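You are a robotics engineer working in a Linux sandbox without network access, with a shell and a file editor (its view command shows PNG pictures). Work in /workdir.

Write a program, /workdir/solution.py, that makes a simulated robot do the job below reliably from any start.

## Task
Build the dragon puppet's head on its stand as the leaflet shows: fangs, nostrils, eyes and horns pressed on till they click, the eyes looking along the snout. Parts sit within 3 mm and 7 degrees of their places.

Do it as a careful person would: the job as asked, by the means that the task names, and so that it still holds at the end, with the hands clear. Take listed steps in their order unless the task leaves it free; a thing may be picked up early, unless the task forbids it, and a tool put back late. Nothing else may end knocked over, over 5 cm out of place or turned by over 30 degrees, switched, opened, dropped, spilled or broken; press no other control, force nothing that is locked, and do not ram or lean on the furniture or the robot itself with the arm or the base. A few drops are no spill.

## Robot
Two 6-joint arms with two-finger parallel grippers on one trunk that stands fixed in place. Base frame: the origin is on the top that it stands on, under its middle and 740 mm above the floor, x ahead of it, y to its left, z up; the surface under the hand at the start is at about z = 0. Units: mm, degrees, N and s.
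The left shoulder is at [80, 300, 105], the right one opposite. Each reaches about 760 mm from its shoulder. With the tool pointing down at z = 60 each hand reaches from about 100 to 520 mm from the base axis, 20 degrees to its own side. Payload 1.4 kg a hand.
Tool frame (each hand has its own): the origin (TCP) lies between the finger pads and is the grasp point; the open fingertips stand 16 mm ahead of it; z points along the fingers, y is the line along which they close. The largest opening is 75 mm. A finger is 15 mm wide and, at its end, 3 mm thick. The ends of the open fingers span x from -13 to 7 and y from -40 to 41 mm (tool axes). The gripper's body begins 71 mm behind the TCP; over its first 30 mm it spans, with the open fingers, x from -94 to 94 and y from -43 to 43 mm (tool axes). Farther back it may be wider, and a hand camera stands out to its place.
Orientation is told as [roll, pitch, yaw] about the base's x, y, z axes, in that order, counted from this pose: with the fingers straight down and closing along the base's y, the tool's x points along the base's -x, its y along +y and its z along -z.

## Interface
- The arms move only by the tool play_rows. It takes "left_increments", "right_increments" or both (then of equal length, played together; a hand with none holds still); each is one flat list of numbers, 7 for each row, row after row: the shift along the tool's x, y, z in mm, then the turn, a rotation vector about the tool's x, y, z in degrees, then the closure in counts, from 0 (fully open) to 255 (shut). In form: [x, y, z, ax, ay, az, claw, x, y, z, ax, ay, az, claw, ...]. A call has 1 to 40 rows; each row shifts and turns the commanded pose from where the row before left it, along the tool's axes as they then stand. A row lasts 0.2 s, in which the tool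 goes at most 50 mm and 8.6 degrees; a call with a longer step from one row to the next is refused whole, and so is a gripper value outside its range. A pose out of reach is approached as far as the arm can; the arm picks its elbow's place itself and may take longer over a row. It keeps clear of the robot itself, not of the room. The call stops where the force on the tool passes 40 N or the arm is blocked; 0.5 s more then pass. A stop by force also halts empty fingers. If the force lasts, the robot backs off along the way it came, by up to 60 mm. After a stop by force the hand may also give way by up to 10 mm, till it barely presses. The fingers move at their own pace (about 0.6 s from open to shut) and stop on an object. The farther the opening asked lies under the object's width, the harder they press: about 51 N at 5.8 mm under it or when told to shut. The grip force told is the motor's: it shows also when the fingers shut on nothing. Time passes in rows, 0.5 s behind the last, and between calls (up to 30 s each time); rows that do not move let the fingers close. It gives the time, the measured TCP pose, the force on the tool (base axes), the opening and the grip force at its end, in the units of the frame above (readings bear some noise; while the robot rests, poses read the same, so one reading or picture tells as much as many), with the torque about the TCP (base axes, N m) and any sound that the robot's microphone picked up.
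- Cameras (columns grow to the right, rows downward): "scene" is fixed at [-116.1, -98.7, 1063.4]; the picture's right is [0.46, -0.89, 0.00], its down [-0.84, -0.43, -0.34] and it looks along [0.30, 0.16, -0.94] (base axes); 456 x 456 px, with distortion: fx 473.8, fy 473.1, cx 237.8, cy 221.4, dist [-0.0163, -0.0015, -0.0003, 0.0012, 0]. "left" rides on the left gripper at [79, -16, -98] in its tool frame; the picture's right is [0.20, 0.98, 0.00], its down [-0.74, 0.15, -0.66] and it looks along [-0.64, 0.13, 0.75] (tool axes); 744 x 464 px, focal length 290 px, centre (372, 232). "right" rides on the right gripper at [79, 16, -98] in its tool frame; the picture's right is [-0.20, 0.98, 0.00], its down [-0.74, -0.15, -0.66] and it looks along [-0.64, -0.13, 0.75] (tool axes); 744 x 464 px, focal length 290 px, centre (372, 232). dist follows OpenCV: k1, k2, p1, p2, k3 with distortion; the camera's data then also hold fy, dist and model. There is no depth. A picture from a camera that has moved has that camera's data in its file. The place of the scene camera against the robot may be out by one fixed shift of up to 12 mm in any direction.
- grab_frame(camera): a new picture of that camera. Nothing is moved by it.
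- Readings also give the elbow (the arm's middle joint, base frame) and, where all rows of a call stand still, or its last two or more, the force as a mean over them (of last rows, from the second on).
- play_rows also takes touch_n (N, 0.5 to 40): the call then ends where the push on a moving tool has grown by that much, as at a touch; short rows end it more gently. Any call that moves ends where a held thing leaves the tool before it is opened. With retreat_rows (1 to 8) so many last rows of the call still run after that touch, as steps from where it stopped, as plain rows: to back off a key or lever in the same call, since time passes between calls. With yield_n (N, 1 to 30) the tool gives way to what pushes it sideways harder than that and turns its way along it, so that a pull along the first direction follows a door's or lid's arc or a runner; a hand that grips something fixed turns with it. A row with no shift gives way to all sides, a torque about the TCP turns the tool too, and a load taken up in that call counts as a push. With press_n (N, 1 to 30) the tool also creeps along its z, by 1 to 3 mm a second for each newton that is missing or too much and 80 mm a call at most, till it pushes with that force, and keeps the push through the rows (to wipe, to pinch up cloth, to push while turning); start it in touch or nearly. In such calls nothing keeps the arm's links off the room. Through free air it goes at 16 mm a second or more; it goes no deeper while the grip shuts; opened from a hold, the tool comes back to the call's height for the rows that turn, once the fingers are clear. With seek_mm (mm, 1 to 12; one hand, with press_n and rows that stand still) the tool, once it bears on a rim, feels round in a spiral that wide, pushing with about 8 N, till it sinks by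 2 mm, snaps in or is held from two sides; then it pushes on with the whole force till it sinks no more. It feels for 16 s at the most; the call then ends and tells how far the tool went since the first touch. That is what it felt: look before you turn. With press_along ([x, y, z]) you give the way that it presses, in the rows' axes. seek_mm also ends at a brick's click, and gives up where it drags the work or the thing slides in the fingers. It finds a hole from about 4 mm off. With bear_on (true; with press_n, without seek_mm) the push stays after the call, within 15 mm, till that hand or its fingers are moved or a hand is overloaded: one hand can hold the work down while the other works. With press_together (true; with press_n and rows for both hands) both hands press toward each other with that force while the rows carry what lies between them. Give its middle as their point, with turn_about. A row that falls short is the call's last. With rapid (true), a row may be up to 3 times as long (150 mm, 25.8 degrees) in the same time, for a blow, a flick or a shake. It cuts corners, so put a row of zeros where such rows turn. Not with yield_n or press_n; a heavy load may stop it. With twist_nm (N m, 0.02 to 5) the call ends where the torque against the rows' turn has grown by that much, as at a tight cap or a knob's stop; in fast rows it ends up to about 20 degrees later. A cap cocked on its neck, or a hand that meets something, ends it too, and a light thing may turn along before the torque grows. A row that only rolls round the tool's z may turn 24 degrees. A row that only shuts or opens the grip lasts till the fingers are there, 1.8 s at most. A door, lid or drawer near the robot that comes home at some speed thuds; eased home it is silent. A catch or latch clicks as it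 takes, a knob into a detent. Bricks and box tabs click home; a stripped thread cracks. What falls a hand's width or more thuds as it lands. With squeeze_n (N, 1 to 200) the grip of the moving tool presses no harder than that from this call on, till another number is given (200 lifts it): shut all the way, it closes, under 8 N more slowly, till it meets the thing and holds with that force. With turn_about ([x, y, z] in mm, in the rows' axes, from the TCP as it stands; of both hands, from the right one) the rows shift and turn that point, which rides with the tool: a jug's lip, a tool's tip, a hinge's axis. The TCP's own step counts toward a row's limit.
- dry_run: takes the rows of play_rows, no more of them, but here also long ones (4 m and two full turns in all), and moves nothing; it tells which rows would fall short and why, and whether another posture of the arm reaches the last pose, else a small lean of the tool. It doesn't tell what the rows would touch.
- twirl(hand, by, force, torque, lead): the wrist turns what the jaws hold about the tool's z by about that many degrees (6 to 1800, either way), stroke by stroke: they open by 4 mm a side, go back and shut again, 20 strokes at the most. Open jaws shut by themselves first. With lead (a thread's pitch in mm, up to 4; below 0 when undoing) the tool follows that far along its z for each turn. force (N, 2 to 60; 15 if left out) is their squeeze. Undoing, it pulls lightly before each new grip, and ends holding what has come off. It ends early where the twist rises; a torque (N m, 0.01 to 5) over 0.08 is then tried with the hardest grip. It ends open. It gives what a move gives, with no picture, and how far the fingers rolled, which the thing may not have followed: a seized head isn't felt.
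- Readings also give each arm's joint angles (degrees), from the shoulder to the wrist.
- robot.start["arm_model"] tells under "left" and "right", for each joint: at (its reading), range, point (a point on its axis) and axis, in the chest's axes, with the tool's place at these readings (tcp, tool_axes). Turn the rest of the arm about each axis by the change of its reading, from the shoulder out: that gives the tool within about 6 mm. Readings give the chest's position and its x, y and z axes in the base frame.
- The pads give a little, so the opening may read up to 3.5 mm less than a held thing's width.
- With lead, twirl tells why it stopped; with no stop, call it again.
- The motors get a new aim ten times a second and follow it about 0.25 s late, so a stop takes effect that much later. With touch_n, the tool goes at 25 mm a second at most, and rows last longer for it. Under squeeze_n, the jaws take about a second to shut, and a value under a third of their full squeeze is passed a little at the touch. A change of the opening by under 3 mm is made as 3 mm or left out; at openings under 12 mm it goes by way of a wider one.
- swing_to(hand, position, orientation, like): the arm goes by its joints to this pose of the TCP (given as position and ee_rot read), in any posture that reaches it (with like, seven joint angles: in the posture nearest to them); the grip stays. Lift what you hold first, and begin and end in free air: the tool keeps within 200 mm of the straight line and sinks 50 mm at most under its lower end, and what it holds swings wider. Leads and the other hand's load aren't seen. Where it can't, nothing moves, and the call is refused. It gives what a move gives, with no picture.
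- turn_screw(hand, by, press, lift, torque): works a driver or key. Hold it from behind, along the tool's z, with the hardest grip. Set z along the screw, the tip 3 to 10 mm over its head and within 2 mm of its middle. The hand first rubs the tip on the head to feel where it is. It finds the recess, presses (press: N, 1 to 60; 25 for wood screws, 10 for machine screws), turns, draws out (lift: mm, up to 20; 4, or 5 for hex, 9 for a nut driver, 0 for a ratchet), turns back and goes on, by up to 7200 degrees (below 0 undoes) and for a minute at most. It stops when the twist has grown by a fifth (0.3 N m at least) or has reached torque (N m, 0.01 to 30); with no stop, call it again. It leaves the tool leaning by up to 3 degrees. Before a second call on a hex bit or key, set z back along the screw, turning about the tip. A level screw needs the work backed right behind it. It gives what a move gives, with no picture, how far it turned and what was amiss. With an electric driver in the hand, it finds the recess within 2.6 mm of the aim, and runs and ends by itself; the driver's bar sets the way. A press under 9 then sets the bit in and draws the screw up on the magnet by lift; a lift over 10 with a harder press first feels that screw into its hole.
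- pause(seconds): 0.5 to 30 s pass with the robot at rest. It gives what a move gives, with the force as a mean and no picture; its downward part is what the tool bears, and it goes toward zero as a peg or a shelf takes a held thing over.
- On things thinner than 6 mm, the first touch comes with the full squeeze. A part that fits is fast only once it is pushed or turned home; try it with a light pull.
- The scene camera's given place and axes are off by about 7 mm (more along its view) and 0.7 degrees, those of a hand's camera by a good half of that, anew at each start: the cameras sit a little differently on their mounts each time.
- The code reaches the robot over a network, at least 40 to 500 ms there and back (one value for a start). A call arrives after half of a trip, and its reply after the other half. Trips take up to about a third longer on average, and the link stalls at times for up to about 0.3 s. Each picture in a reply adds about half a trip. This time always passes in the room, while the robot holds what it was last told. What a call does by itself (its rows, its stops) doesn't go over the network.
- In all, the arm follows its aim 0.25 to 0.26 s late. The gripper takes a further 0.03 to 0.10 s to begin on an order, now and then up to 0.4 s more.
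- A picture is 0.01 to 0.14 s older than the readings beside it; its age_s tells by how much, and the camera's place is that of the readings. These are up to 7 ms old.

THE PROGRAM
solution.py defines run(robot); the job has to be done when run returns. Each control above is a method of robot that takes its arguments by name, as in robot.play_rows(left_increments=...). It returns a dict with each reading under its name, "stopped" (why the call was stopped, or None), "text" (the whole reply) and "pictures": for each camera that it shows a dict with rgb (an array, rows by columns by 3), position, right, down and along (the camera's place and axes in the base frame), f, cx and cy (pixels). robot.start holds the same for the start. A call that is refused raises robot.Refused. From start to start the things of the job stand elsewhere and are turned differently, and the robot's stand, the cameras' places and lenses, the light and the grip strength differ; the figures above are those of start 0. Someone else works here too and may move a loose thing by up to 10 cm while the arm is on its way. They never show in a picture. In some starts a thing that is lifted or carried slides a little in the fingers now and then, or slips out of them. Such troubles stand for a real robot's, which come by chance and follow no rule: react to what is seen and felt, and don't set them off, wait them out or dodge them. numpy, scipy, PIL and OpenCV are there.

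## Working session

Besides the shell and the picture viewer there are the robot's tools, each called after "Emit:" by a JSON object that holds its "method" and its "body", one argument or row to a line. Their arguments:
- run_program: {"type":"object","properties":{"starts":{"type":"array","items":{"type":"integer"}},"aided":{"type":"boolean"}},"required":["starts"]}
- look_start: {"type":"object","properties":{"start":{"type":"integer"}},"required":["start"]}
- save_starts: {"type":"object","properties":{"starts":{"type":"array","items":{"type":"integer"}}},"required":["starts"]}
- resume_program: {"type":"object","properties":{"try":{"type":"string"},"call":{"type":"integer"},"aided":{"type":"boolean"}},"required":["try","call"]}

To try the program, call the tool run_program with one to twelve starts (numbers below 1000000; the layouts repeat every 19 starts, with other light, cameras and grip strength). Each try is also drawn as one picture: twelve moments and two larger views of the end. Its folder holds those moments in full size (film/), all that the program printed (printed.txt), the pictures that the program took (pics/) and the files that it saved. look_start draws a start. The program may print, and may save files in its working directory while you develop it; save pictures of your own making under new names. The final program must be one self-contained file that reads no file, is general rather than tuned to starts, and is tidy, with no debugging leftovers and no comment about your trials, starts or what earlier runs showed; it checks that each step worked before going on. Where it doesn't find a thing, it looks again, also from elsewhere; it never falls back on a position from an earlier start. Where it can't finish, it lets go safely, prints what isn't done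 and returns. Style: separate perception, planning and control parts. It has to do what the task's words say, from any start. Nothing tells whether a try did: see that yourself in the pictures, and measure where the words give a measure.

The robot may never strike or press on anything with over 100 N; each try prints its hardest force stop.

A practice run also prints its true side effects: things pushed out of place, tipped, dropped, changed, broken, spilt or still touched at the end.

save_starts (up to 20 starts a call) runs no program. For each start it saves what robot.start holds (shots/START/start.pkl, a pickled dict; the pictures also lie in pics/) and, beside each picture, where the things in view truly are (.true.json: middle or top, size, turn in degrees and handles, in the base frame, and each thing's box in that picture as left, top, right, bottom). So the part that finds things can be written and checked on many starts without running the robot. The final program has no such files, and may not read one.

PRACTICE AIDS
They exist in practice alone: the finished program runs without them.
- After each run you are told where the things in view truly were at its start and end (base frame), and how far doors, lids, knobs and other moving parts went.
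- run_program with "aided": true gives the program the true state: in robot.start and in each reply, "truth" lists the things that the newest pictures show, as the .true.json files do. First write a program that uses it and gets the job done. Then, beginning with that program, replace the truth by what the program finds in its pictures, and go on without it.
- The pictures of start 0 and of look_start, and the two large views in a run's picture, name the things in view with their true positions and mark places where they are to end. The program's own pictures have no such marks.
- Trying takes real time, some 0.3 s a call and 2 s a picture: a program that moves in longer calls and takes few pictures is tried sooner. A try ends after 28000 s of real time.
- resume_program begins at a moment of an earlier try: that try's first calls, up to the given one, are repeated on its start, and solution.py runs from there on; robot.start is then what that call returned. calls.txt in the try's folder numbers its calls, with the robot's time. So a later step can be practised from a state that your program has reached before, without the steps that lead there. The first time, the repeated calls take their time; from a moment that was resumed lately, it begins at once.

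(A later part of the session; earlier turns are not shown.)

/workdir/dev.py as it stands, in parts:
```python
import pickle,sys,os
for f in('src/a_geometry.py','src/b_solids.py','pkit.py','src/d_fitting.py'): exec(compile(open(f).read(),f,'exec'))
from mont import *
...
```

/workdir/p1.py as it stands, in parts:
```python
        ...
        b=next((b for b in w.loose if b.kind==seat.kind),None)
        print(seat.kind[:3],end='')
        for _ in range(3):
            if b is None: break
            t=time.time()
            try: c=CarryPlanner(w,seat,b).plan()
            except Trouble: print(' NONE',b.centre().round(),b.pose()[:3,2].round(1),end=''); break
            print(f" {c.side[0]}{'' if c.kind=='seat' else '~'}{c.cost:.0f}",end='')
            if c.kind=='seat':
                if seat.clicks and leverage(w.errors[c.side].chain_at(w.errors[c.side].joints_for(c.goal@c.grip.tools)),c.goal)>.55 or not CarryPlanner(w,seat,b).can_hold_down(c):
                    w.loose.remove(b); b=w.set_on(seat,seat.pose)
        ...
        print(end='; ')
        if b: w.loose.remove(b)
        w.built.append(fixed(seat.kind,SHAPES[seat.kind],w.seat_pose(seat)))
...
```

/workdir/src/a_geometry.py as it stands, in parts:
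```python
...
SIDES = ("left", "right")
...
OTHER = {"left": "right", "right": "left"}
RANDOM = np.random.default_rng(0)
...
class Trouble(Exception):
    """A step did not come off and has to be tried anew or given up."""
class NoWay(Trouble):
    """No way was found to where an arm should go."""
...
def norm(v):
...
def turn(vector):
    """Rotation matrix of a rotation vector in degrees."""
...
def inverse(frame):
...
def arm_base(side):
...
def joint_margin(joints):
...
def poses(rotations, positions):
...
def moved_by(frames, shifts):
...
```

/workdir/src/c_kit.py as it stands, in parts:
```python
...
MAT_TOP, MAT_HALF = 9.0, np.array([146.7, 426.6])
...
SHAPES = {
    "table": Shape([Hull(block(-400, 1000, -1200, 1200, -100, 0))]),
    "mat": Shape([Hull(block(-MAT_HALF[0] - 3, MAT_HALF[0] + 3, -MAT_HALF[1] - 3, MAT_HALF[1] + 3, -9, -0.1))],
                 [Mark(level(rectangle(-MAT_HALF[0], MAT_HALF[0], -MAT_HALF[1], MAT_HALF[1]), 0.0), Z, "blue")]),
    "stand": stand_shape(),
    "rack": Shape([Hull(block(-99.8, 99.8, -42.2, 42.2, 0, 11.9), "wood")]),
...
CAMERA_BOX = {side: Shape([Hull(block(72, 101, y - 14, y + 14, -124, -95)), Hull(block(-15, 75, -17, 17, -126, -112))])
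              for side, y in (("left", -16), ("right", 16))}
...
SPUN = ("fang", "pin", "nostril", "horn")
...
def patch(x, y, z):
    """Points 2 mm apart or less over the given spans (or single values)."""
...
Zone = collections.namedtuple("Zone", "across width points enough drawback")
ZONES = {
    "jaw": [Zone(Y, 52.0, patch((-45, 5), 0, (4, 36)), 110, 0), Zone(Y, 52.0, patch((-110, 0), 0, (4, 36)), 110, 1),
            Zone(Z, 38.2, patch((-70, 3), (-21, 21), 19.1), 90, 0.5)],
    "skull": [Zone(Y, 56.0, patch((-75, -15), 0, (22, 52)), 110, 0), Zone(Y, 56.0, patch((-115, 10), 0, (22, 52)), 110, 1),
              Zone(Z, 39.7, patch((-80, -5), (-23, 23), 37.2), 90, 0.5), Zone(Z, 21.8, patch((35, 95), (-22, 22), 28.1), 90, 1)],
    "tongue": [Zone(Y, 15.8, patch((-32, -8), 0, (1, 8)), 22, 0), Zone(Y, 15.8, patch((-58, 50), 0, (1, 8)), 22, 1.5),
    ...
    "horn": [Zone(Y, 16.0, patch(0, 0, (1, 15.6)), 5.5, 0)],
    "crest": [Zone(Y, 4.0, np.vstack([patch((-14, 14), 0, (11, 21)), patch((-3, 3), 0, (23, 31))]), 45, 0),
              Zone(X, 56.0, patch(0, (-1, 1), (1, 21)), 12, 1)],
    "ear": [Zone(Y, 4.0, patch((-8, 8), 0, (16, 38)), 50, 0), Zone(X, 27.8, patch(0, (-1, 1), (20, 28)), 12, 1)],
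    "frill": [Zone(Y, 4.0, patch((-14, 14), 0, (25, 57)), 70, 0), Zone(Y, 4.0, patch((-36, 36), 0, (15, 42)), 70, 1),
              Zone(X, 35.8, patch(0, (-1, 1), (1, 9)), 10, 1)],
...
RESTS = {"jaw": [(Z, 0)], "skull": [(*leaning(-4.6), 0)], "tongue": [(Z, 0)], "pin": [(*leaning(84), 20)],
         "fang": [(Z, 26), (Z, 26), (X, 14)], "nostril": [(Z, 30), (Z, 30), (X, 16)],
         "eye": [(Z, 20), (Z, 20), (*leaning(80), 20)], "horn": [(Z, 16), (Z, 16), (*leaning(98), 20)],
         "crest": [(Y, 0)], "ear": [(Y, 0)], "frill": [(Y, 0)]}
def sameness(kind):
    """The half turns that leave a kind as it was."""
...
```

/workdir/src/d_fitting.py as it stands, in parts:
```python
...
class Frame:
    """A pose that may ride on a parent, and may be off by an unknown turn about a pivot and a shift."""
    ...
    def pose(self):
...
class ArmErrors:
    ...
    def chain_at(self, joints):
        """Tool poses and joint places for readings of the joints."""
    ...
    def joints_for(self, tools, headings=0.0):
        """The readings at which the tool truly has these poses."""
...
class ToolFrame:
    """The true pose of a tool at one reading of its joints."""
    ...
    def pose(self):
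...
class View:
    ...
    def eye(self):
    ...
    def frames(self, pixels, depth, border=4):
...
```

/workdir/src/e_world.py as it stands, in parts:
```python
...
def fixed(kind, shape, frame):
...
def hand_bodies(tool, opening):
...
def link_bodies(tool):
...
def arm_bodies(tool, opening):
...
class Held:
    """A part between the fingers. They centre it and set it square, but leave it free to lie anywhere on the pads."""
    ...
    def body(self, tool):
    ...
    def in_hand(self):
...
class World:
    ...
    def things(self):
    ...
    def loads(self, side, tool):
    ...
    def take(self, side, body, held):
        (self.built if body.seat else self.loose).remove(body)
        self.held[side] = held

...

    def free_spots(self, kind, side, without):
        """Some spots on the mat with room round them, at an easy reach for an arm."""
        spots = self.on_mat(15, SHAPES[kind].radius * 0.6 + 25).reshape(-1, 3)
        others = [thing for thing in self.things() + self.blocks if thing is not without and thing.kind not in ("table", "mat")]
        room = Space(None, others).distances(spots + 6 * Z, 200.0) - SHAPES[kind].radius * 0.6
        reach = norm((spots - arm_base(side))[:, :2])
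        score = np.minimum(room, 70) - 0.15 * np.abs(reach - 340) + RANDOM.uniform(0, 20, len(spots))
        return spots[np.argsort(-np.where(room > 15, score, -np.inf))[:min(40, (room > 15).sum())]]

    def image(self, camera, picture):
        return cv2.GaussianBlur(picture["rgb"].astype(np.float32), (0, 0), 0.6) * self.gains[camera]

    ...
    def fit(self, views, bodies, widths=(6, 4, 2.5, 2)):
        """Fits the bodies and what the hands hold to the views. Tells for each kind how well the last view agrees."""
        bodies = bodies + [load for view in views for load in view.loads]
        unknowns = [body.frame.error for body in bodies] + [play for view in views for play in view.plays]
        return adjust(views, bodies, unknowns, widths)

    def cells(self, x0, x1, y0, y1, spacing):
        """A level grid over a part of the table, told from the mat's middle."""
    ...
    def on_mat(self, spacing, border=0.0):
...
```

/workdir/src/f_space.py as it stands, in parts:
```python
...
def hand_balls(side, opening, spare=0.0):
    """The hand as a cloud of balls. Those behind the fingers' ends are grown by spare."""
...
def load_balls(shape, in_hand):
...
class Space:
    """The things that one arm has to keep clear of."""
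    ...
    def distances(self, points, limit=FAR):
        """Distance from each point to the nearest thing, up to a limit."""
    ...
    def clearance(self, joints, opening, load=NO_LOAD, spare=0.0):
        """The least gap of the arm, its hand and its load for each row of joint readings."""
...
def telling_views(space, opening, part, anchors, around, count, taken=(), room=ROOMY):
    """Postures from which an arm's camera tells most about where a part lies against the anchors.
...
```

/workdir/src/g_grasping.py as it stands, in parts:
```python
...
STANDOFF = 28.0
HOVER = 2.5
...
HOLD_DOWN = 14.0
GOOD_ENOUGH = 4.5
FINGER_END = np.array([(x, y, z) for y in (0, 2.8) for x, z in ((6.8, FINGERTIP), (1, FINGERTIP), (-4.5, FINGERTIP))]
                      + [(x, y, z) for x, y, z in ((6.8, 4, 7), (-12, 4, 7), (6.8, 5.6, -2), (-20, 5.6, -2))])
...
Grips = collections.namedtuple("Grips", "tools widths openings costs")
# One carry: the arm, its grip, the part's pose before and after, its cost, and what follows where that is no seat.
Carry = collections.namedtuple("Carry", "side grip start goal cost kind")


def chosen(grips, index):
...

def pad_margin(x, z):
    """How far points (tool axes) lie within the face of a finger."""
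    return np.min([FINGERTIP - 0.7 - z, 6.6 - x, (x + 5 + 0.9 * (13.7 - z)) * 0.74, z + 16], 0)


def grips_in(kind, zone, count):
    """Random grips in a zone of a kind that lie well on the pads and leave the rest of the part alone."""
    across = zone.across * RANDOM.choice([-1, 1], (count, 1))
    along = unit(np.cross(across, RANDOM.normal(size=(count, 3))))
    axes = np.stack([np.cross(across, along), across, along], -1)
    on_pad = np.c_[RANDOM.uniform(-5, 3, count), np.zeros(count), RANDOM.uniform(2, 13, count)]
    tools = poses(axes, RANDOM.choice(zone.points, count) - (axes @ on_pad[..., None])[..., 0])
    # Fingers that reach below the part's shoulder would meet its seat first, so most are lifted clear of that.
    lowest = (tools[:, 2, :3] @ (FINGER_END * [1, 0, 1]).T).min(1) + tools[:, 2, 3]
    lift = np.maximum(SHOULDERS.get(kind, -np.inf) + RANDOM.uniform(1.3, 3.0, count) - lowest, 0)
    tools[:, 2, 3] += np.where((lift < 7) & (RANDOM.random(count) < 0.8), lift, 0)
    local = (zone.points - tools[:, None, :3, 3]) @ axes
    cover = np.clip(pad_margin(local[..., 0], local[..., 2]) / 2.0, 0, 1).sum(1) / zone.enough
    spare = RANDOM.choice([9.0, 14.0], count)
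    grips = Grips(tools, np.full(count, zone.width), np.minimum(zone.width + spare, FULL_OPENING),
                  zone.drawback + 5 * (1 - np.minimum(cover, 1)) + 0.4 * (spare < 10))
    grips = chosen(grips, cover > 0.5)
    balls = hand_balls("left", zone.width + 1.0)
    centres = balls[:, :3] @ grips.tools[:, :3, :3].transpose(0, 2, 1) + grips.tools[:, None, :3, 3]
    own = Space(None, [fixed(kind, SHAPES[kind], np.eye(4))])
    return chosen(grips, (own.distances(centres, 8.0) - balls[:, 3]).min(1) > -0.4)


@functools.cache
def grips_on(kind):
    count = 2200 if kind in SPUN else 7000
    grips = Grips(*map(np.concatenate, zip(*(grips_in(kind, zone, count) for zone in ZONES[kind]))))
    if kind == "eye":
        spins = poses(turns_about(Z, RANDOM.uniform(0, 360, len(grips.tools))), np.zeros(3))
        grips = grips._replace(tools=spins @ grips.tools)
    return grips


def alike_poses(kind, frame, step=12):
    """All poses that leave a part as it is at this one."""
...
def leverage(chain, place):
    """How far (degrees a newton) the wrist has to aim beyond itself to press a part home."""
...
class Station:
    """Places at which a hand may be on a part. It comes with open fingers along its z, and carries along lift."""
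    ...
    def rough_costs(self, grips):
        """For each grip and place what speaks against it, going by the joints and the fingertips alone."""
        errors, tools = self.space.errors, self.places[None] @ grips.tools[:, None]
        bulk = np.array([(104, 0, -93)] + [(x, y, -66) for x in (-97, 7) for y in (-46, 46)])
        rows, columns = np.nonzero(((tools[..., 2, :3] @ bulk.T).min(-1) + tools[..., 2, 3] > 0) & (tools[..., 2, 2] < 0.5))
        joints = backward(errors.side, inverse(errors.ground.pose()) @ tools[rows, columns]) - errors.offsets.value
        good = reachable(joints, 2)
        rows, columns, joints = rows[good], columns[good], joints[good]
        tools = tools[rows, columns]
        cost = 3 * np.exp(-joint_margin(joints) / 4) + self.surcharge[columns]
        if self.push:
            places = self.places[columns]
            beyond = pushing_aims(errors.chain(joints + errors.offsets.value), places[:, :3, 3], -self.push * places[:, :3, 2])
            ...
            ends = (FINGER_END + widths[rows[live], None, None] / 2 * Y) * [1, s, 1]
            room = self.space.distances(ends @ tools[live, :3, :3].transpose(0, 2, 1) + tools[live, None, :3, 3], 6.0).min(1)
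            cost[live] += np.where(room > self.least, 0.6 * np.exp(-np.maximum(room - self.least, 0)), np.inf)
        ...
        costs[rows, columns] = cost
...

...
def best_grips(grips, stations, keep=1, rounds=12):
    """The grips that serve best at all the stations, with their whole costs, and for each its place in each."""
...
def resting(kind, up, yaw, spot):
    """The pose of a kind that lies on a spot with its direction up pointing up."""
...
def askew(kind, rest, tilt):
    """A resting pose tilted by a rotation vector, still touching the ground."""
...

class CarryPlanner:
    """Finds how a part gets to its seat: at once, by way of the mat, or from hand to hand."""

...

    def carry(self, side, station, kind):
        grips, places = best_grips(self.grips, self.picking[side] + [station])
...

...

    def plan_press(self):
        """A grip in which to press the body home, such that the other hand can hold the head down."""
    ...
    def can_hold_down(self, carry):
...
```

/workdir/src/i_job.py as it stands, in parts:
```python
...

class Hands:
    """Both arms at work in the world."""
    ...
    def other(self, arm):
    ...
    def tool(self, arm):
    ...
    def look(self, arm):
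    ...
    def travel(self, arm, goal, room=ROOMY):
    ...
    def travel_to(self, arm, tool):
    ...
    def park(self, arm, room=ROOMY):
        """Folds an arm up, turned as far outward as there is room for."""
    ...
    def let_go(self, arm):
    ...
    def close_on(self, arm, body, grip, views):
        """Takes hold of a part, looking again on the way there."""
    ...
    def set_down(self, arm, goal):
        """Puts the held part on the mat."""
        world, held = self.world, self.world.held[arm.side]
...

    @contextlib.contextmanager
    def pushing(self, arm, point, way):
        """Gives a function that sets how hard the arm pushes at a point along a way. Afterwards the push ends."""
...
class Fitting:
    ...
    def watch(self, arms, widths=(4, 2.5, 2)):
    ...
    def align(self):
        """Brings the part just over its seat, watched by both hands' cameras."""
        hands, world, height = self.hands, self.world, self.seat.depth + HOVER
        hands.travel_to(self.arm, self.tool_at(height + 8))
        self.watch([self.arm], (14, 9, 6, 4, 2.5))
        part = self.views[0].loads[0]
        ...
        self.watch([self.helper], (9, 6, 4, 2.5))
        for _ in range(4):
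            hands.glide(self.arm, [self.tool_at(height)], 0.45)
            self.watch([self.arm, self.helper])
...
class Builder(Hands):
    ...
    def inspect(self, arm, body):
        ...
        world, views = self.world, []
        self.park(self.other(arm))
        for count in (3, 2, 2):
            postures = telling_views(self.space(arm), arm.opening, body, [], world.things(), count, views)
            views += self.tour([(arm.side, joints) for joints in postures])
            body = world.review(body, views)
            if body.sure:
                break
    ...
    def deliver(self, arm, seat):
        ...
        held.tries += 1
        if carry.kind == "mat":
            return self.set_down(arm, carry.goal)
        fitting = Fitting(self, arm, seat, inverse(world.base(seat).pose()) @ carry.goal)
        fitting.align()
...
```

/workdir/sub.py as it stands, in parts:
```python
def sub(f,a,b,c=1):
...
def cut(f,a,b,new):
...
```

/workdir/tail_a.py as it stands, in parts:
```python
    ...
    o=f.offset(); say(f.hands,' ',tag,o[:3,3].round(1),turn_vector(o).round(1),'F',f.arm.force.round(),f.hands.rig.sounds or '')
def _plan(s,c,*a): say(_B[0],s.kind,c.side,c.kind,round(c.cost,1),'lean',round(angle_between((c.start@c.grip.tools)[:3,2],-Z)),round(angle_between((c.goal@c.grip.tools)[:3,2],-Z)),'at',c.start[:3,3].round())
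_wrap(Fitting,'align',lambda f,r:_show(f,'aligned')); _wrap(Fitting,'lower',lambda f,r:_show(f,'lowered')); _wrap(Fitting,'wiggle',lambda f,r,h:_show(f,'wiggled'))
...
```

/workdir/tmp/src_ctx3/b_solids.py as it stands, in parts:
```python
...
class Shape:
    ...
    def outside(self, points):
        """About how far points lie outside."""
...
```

```bash
cd /workdir && export OMP_NUM_THREADS=1 OPENBLAS_NUM_THREADS=1; cat > e1.py <<'EOF'
from sub import *
sub('g_grasping.py','''# One carry: the arm, its grip, the part's pose before and after, its cost, and what follows where that is no seat.
Carry = collections.namedtuple("Carry", "side grip start goal cost kind")
''','''# One carry: the arm, its grip, the part's pose before and after, its cost, whether it ends at
# the "seat", on the "ground" or in the other "hand", and the grip that the other hand then takes.
Carry = collections.namedtuple("Carry", "side grip start goal cost to onward", defaults=[None])
''')
sub('g_grasping.py','''GOOD_ENOUGH = 4.5
''','''GOOD_ENOUGH, STOPOVER, HANDOVER = 4.5, 2.0, 4.0
HAND_CORNERS = np.array([(104, 0, -93), (104, 0, -126), (-60, 0, -38)] + [(x, y, -66) for x in (-97, -45, 7) for y in (-46, 46)])
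''')
sub('g_grasping.py','''def pad_margin''','''def joined(*several):
    return Grips(*map(np.concatenate, zip(*several)))


def spread_out(frames, points):
    """The same points in each of several frames."""
    return points @ frames[:, :3, :3].transpose(0, 2, 1) + frames[:, None, :3, 3]


def pad_margin''')
cut('g_grasping.py','''    balls = hand_balls("left", zone.width + 1.0)''','''@functools.cache
def grips_on''','''    hand = spread_out(grips.tools, hand_balls("left", zone.width + 1.5)[:, :3])
    near = norm(hand - SHAPES[kind].centre) < SHAPES[kind].radius
    clash = np.zeros(near.shape, bool)
    clash[near] = SHAPES[kind].contains(hand[near], 0.2)
    return chosen(grips, ~clash.any(1))


''')
sub('g_grasping.py','grips = Grips(*map(np.concatenate, zip(*(grips_in(kind, zone, count) for zone in ZONES[kind]))))','grips = joined(*(grips_in(kind, zone, count) for zone in ZONES[kind]))')
sub('g_grasping.py','count = 2200 if kind in SPUN else 7000','count = 2200 if kind in SPUN else 7000 if kind == "eye" else 4000')
sub('b_solids.py','''    @functools.cache
    def balls''','''    def contains(self, points, margin):
        """Which of a list of points lie inside by more than a margin."""
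        inside = np.zeros(len(points), bool)
        for hull in self.hulls:
            near = np.nonzero((np.abs(points - hull.centre) < hull.half - margin).all(1))[0]
            for part in np.array_split(near, len(near) // 5000 + 1):
                inside[part] |= (points[part] @ hull.planes[:, :3].T + hull.planes[:, 3]).max(1) < -margin
        return inside

    @functools.cache
    def balls''')
sub('g_grasping.py','''        bulk = np.array([(104, 0, -93)] + [(x, y, -66) for x in (-97, 7) for y in (-46, 46)])
        rows, columns = np.nonzero(((tools[..., 2, :3] @ bulk.T).min(-1) + tools[..., 2, 3] > 0) & (tools[..., 2, 2] < 0.5))
''','''        lowest = (tools[..., 2, :3] @ HAND_CORNERS.T).min(-1) + tools[..., 2, 3]
        rows, columns = np.nonzero((lowest > 3) & (tools[..., 2, 2] < 0.5))
''')
sub('g_grasping.py','''        cost = 3 * np.exp(-joint_margin(joints) / 4) + self.surcharge[columns]
''','''        cost = 3 * np.exp(-joint_margin(joints) / 4) + self.surcharge[columns]
        cost[self.space.distances(spread_out(tools, HAND_CORNERS), 4.0).min(1) < 3] = np.inf
''')
sub('g_grasping.py','self.space.distances(ends @ tools[live, :3, :3].transpose(0, 2, 1) + tools[live, None, :3, 3], 6.0)','self.space.distances(spread_out(tools[live], ends), 6.0)')
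cut('g_grasping.py','    def carry(self, side, station, kind):','    def plan_press','''    def carries(self, side, station, to):
        grips, places = best_grips(self.grips, self.picking[side] + [station])
        return [Carry(side, chosen(grips, 0), self.starts[places[0][0] if self.body else 0], station.places[goal],
                      grips.costs[0], to) for goal in places[-1]]

    def direct(self):
        return [carry for side in self.picking if self.may_seat for carry in self.carries(side, self.seating[side], "seat")]

    def outlook(self):
        """About what it costs to bring the body to its seat, and which arm will go for it."""
        nearer = min(SIDES, key=lambda side: norm(self.start[:3, 3] - arm_base(side)))
        return min([(carry.cost, carry.side) for carry in self.direct()] + [(20.0, nearer)])

    def stopovers(self):
        """Poses in which the part may be let go, how far askew (0 to 1) each is, and which rest it then comes to."""
        kind, spun, options = self.kind, self.kind in SPUN, []
        ways = RESTS[kind] * ((42 if spun else 120) // len(RESTS[kind]))
        for number, ((up, slant), spot) in enumerate(zip(ways, self.world.free_spots(kind, self.body, len(ways)))):
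            for rest in alike_poses(kind, resting(kind, up, RANDOM.uniform(0, 360), spot), 30):
                axis = rest[:3, 1] if spun else turn(RANDOM.uniform(0, 360) * Z) @ X
                if not spun or abs(axis[2]) < 0.55:
                    shares = (0, 0.6, -0.6, 1, -1) if slant and abs(axis[2]) < 0.1 else (0,)
                    options += [(askew(kind, rest, share * slant * axis), abs(share), number) for share in shares]
        return map(np.array, zip(*options))

    @functools.cached_property
    def prospects(self):
        """Stopovers and, for each arm, grips, all with about what it takes from there till the part is seated."""
        places, slants, rests = self.stopovers()
        every, spun = grips_on(self.kind), self.kind in SPUN
        some = chosen(every, RANDOM.permutation(len(every.costs))[:300 if spun else 1200])
        grips, tables, ahead = {}, {}, {}
        for side, space in self.spaces.items():
            finals = best_grips(every, [self.seating[side]], 100 if spun else 400)[0]
            grips[side] = joined(finals, some)
            tables[side] = Station(space, places, 20 * Z).rough_costs(grips[side])
            ahead[side] = np.where(np.arange(len(grips[side].costs)) < len(finals.costs), 0.0, np.inf)
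        for _ in range(3):
            from_rest = np.full(rests.max() + 1, np.inf)
            for side, table in tables.items():
                costs = (table + (grips[side].costs + ahead[side])[:, None]).min(0)
                np.minimum.at(from_rest, rests[slants == 0], costs[slants == 0])
            from_place = STOPOVER + slants + from_rest[rests]
            ahead = {side: np.minimum(ahead[side], (table + from_place).min(1)) for side, table in tables.items()}
        grips = {side: each._replace(costs=each.costs + ahead[side]) for side, each in grips.items()}
        return places, from_place, {side: chosen(each, np.isfinite(each.costs)) for side, each in grips.items()}

    def by_way_of_ground(self, side):
        places, costs, _ = self.prospects
        good = np.isfinite(costs)
        return self.carries(side, Station(self.spaces[side], places[good], 20 * Z, surcharge=costs[good]), "ground") \\
            if good.any() else []

    def from_hand_to_hand(self, side):
        givers, starts = best_grips(self.grips, self.picking[side], 250) if self.body else (self.grips, [[0]])
        takers = self.prospects[2][OTHER[side]]
        if not len(givers.costs) or not len(takers.costs):
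            return []
        for index, taker, cost in itertools.islice(hand_pairs(self.kind, side, givers, takers), 25):
            giver = chosen(givers, index)
            with contextlib.suppress(NoWay):
                goal = meeting_pose(self.kind, {side: giver, OTHER[side]: taker}, self.spaces)
                return [Carry(side, giver, self.starts[starts[0][index]], goal, HANDOVER + cost, "hand", taker)]
        return []

    def plan(self):
        options = self.direct()
        for more, wanted in ((self.by_way_of_ground, GOOD_ENOUGH), (self.from_hand_to_hand, GOOD_ENOUGH + HANDOVER + 2)):
            if min((carry.cost for carry in options), default=np.inf) > wanted:
                options += [carry._replace(cost=0.8 * carry.cost + 0.6) for side in self.picking for carry in more(side)]
        if not options:
            raise Trouble(f"no way to carry the {self.kind}")
        return min(options, key=lambda carry: carry.cost)

''')
sub('g_grasping.py','''class CarryPlanner:''','''def between_hands(side, opening, other_tools, other_opening):
    """About the least gap between one hand and the other at each of some poses in its axes."""
    bodies = hand_bodies(Frame(np.eye(4)), opening) + [fixed("arm", CAMERA_BOX[side], np.eye(4))]
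    balls = hand_balls(OTHER[side], other_opening)
    centres = spread_out(other_tools, balls[:, :3])
    gaps = [body.shape.outside(centres - body.pose()[:3, 3]) - (8 if body.kind == "arm" else 0) for body in bodies]
    return (np.min(gaps, 0) - balls[:, 3]).min(1)


def hand_pairs(kind, side, givers, takers):
    """Yields grips in which both hands can be on a part, the best first: the giver's index, the taker, their cost."""
    first, second = (RANDOM.integers(len(grips.costs), size=30000) for grips in (givers, takers))
    same = np.array(sameness(kind)) if kind not in SPUN else alike_poses(kind, np.eye(4))
    takers = chosen(takers, second)._replace(tools=RANDOM.choice(same, len(second)) @ takers.tools[second])
    relative = np.linalg.inv(givers.tools)[first] @ takers.tools
    tips = norm(relative[:, :3, 3] + 8 * relative[:, :3, 2] - 8 * Z)
    costs = givers.costs[first] + takers.costs + np.maximum(relative[:, 2, 2], 0)
    order = np.argsort(costs + RANDOM.random(len(costs)))
    order = order[(relative[order, 2, 2] < 0.55) & (tips[order] > 4)][:3000]
    for batch in np.array_split(order, len(order) // 100 + 1):
        giver, taker = (max(grips.openings[index], default=0.0) for grips, index in ((givers, first[batch]), (takers, batch)))
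        for back, giving, taking in ((0, givers.widths[first[batch]], takers.openings[batch]),
                                     (14, givers.widths[first[batch]], takers.openings[batch]),
                                     (0, givers.openings[first[batch]], takers.widths[batch]))[:0]:
            pass
        for index in batch:
            giver, taker = chosen(givers, first[index]), chosen(takers, index)
            coming = relative[index] @ poses(np.eye(3), -np.array([0, 12, STANDOFF])[:, None] * Z)
            going = moved_by(relative[index], np.array([0, 12, STANDOFF])[:, None] * Z)
            if (between_hands(side, giver.widths, coming[:1], taker.widths)[0] > 3
                    and between_hands(side, giver.widths, coming, taker.openings).min() > 3
                    and between_hands(side, giver.openings, going, taker.widths).min() > 3):
                yield first[index], taker, costs[index]


def meeting_pose(kind, grips, spaces):
    """A pose of a part in the air at which both arms can have their grips on it."""
    count = 5000
    rotations = Rotation.random(count, RANDOM).as_matrix()
    middles = RANDOM.uniform([190, -170, 110], [400, 170, 330], (count, 3))
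    parts = poses(rotations, middles - rotations @ SHAPES[kind].centre)
    costs, postures = middles[:, 2] / 150, {}
    for side, grip in grips.items():
        postures[side] = [spaces[side].errors.joints_for(parts @ grip.tools @ pose(None, -back * Z)) for back in (0, 45)]
        margin = np.min([joint_margin(joints) for joints in postures[side]], 0)
        costs += np.where(margin > 3, 3 * np.exp(-np.abs(margin) / 8), np.inf)
    best = np.argsort(costs)[:min(60, np.isfinite(costs).sum())]
    for side, grip in grips.items():
        load = load_balls(SHAPES[kind], inverse(grip.tools))
        for joints in postures[side]:
            best = best[spaces[side].clearance(joints[best], grip.openings, load) > 20]
    for index in best:
        links = link_bodies(ToolFrame(spaces["left"].errors, postures["left"][0][index], 0.0))
        if Space(spaces["right"].errors, links).clearance(postures["right"][0][index], grips["right"].openings)[0] > 20:
            return parts[index]
    raise NoWay("the hands cannot meet")


class CarryPlanner:''')
cut('g_grasping.py','    for batch in np.array_split(order','def meeting_pose','''    for index in order:
        giver, taker = chosen(givers, first[index]), chosen(takers, index)
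        coming = relative[index] @ poses(np.eye(3), -np.array([0, 12, STANDOFF])[:, None] * Z)
        going = moved_by(relative[index], np.array([0, 12, STANDOFF])[:, None] * Z)
        if all(between_hands(side, *state).min() > 3 for state in (
                (giver.widths, coming[:1], taker.widths), (giver.widths, coming, taker.openings),
                (giver.openings, going, taker.widths))):
            yield first[index], taker, costs[index]


''')
cut('e_world.py','    def free_spots(','    def image(','''    def free_spots(self, kind, without, count):
        """Spots on the mat or before it with room round them for a kind, at an easy reach for one arm or both."""
        size = 0.6 * SHAPES[kind].radius
        spots = np.vstack([self.on_mat(15, size + 22).reshape(-1, 3),
                           self.cells(-215, -MAT_HALF[0] - size - 22, -400, 400, 15).reshape(-1, 3) * [1, 1, 0]])
        others = [body for body in self.things() + self.blocks if body is not without and body.kind not in ("table", "mat")]
        room = Space(None, others).distances(spots + 6 * Z, 200.0) - size
        strain = np.array([np.abs(norm((spots - arm_base(side))[:, :2]) - 330) for side in SIDES])
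        weights = np.array([np.exp(np.minimum(room, 65) / 12 - (each / 90) ** 2 - 1.5 * (spots[:, 2] == 0)) * (room > 12) + 1e-30
                            for each in (*strain, strain.max(0))])
        return RANDOM.choice(spots, count, p=(weights / weights.sum(1, keepdims=True)).mean(0))

''')
sub('e_world.py','''        (self.built if body.seat else self.loose).remove(body)
''','''        self.loose, self.built = ([other for other in bodies if other is not body] for bodies in (self.loose, self.built))
''')
sub('e_world.py','bodies = bodies + [load for view in views for load in view.loads]','bodies = list(dict.fromkeys(bodies + [load for view in views for load in view.loads]))')
sub('c_kit.py','''patch((-3, 3), 0, (23, 31))]), 45, 0),
''','''patch((-3, 3), 0, (23, 31))]), 45, 0),
              Zone(Y, 4.0, np.vstack([patch((-27, 27), 0, (1, 21)), patch((16, 22), 0, (23, 27)), patch((-22, -16), 0, (23, 27))]), 45, 0.7),
''')
sub('c_kit.py','''Zone(Y, 4.0, patch((-36, 36), 0, (15, 42)), 70, 1),''','''Zone(Y, 4.0, patch((-42, 42), 0, (15, 39)), 70, 1),''')
sub('i_job.py','''        if carry.kind == "mat":
            return self.set_down(arm, carry.goal)
''','''        self.park(self.other(arm))
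        if carry.to == "ground":
            return self.set_down(arm, carry.goal)
        if carry.to == "hand":
            return self.hand_over(arm, carry.goal, carry.onward)
''')
sub('i_job.py','''    @contextlib.contextmanager
    def pushing''','''    def observe(self, helper, part, anchors, views):
        """Takes the free hand's camera to where it tells most about the part in the other hand."""
        world, arm = self.world, self.other(helper)
        around = world.things() + arm_bodies(world.tool(arm), arm.opening) + [part]
        for joints in telling_views(self.space(helper), helper.opening, part, anchors, around, 3, views, 28):
            with contextlib.suppress(NoWay):
                return self.travel(helper, joints)

    def hand_over(self, arm, goal, grip):
        """Holds a part out for the other hand, which takes it in the given grip."""
        world, taker = self.world, self.other(arm)
        self.travel_to(arm, goal @ inverse(world.held[arm.side].in_hand()))
        views = [self.look(arm)]
        world.fit(views, [], WIDE_SEARCH)
        part = views[0].loads[0]
        self.observe(taker, part, [], views)
        views.append(self.look(taker))
        world.fit(views, [], WIDE_SEARCH)
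        self.close_on(taker, part, grip, views)
        self.let_go(arm)

    @contextlib.contextmanager
    def pushing''')
cut('i_job.py','''        self.watch([self.arm], (14''','''        for _ in range(4):
            hands.glide''','''        self.watch([self.arm], WIDE_SEARCH)
        hands.observe(self.helper, self.views[0].loads[0], [self.base], self.views)
        self.watch([self.helper], WIDE_SEARCH[1:])
''')
sub('i_job.py','hands, world, height = self.hands, self.world, self.seat.depth + HOVER','hands, height = self.hands, self.seat.depth + HOVER')
sub('i_job.py','''class Hands:''','''WIDE_SEARCH = (14, 9, 6, 4, 2.5)


class Hands:''')
sub('i_job.py','"""Puts the held part on the mat."""','"""Puts the held part on the mat or the table."""')
sub('./p1.py',"'' if c.kind=='seat' else '~'","dict(seat='',ground='~',hand='>')[c.to]")
sub('./p1.py',"if c.kind=='seat':","if c.to=='seat':")
sub('./p1.py',"if seat.clicks and leverage(w.errors[c.side].chain_at(w.errors[c.side].joints_for(c.goal@c.grip.tools)),c.goal)>.55 or not CarryPlanner(w,seat,b).can_hold_down(c):","if seat.clicks and (leverage(w.errors[c.side].chain_at(w.errors[c.side].joints_for(c.goal@c.grip.tools)),c.goal)>.55 or not CarryPlanner(w,seat,b).can_hold_down(c)):")
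sub('./p1.py',"for _ in range(3):","for _ in range(6):")
sub('./p1.py',"try: c=CarryPlanner(w,seat,b).plan()\n","try: c=(CarryPlanner(w,seat,side=hs) if hs else CarryPlanner(w,seat,b)).plan()\n")
sub('./p1.py',"        print(seat.kind[:3],end='')","        print(seat.kind[:3],end=''); hs=None")
sub('./p1.py',"            up=min(","""            if hs: w.loose.append(b); w.held[hs]=None; hs=None
            if c.to=='hand':
                hs=OTHER[c.side]; w.loose.remove(b); w.held[hs]=Held(b.kind,inverse(c.onward.tools),c.onward); w.tools[hs]=ToolFrame(w.errors[hs],w.errors[hs].joints_for(c.goal@c.onward.tools),0.); continue
            up=min(""")
sub('./p1.py',"            if c.to=='seat':\n","            if c.to=='seat':\n                if hs: w.loose.append(b); w.held[hs]=None; hs=None\n")
sub('./p1.py',"        if b: w.loose.remove(b)","        if hs: w.held[hs]=None\n        elif b: w.loose.remove(b)")
sub('./tail_a.py',"c.side,c.kind","c.side,c.to")
EOF
python3 e1.py; (timeout 560 python3 p1.py 1 2 3 8 > tmp/o1 2>&1 &); timeout 560 python3 p1.py 5 10 16 17 > tmp/o2 2>&1; sleep 15; cat tmp/o1 tmp/o2
```

```text
layout 1 y -7: jaw l0; ton l5; fan r~7 r3; fan NONE [229. 193.  16.] [-0.9  0.3  0. ]; fan r3+l3; fan r4+l3; sku l6; pin l2; cre r1; nos r3+l3; nos r4+l2; eye r1+l3; eye r0; ear r0; ear r0; hor r~6 r~5 l1; hor r1+r4; fri r0; 33s
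layout 2 y 198: jaw l0; ton l3; fan l~6 l2; fan l~6 l2; fan r~6 r4+l3; fan NONE [181. 443.   7.] [-0.5  0.9 -0.1]; sku l0; pin r2; cre NONE [406. -42.  30.] [-0.  0.  1.]; nos l2; nos l2; eye l>5 r1+l0; eye; ear l0; ear l0; hor NONE [ 379. -153.   16.] [-0.2 -1.  -0.1]; hor l2+l3; fri r0; 25s
layout 3 y 99: jaw l0; ton l4; fan NONE [281. 298.  16.] [-0.9  0.4  0. ]; fan l~6 l2; fan NONE [255.  16.  16.] [0.7 0.7 0. ]; fan r4+l3; sku l0; pin r4; cre r2; nos l2; nos NONE [ 132. -242.    6.] [-0. -0.  1.]; eye l0; eye r~3 l0; ear r0; ear r0; hor r~4 l1; hor l1+l4; fri r0; 25s
layout 8 y -52: jaw l0; ton l~7 l4; fan l3; fan l~7 r3+l2; fan l3+l3; fan l4+l3; sku l0; pin r~4 l2; cre r1; nos r3+l3; nos r2+l2; eye r0; eye r2; ear r0; ear r0; hor r~4 l1; hor r1+r4; fri r0; 15s
layout 5 y 88: jaw l0; ton l3; fan l~6 l2; fan l~6 l2; fan l~5 l~5 l4+l3; fan r~5 r4+l3; sku NONE [513. 312.  33.] [ 1.   0.  -0.3]; pin r2; cre r3; nos l3; nos l3; eye r~3 l0; eye; ear r0; ear r0; hor l~6 l~4 l1; hor r1+r4; fri r0; 36s
layout 10 y -5: jaw l0; ton l3; fan l~9 l~7 l2; fan l~6 l2; fan NONE [517. 254.   7.] [ 0.3 -1.   0.1]; fan NONE [189. 271.   7.] [-0.9 -0.5 -0. ]; sku l0; pin NONE [ 281. -141.   16.] [-1.  -0.2  0.1]; cre r1; nos r3+l2; nos r3+l2; eye r0; eye r1+r2; ear r0; ear r0; hor r~4 r1; hor r1+r3; fri r0; 26s
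layout 16 y 185: jaw l0; ton l3; fan l~6 l2; fan l~6 l2; fan l4+l3; fan l~6 l4+l3; sku l0; pin r2; cre NONE [423. -55.  30.] [-0. -0.  1.]; nos l3; nos l2; eye l1; eye; ear l0; ear l0; hor l~5 l~4 l1; hor r~3 r2+l3; fri r0; 25s
layout 17 y 88: jaw l0; ton l3; fan l2; fan l~6 l2; fan l3+l3; fan l4+l3; sku l0; pin l2; cre r3; nos l3; nos NONE [ 200. -104.    9.] [-0.6  0.8  0. ]; eye l0; eye r2+l1; ear r0; ear r0; hor r~4 l1; hor r2+l3; fri r0; 15s
```

```bash
cd /workdir && wc -l src/*.py && ls
```

```text
   216 src/a_geometry.py
   149 src/b_solids.py
   244 src/c_kit.py
   402 src/d_fitting.py
   243 src/d_search.py
   346 src/e_world.py
   280 src/f_space.py
   376 src/g_grasping.py
   142 src/h_control.py
   399 src/i_job.py
  2797 total
__pycache__
an1.py
an2.py
an3.py
build.sh
col0.py
dev.py
devlog.py
dv.py
e1.py
fit1.py
fit2.py
fit3.py
gen.py
gen2.py
kin.py
lib0.py
main0.py
mont.py
ortho.py
ov.py
p1.py
p2.py
pfit.py
pics
pkit.py
rp.py
runs
s1.py
s2.py
s3.py
s4.py
s5.py
s6.py
s7.py
sfm1.py
sfm2.py
shots
sim0.py
solution.py
src
start0
sub.py
t1.py
t2.py
t3.py
t4.py
tail_a.py
tail_b.py
tail_survey.py
tail_x.py
tmp
v.py
x1.py
x2.py
x3.py
```

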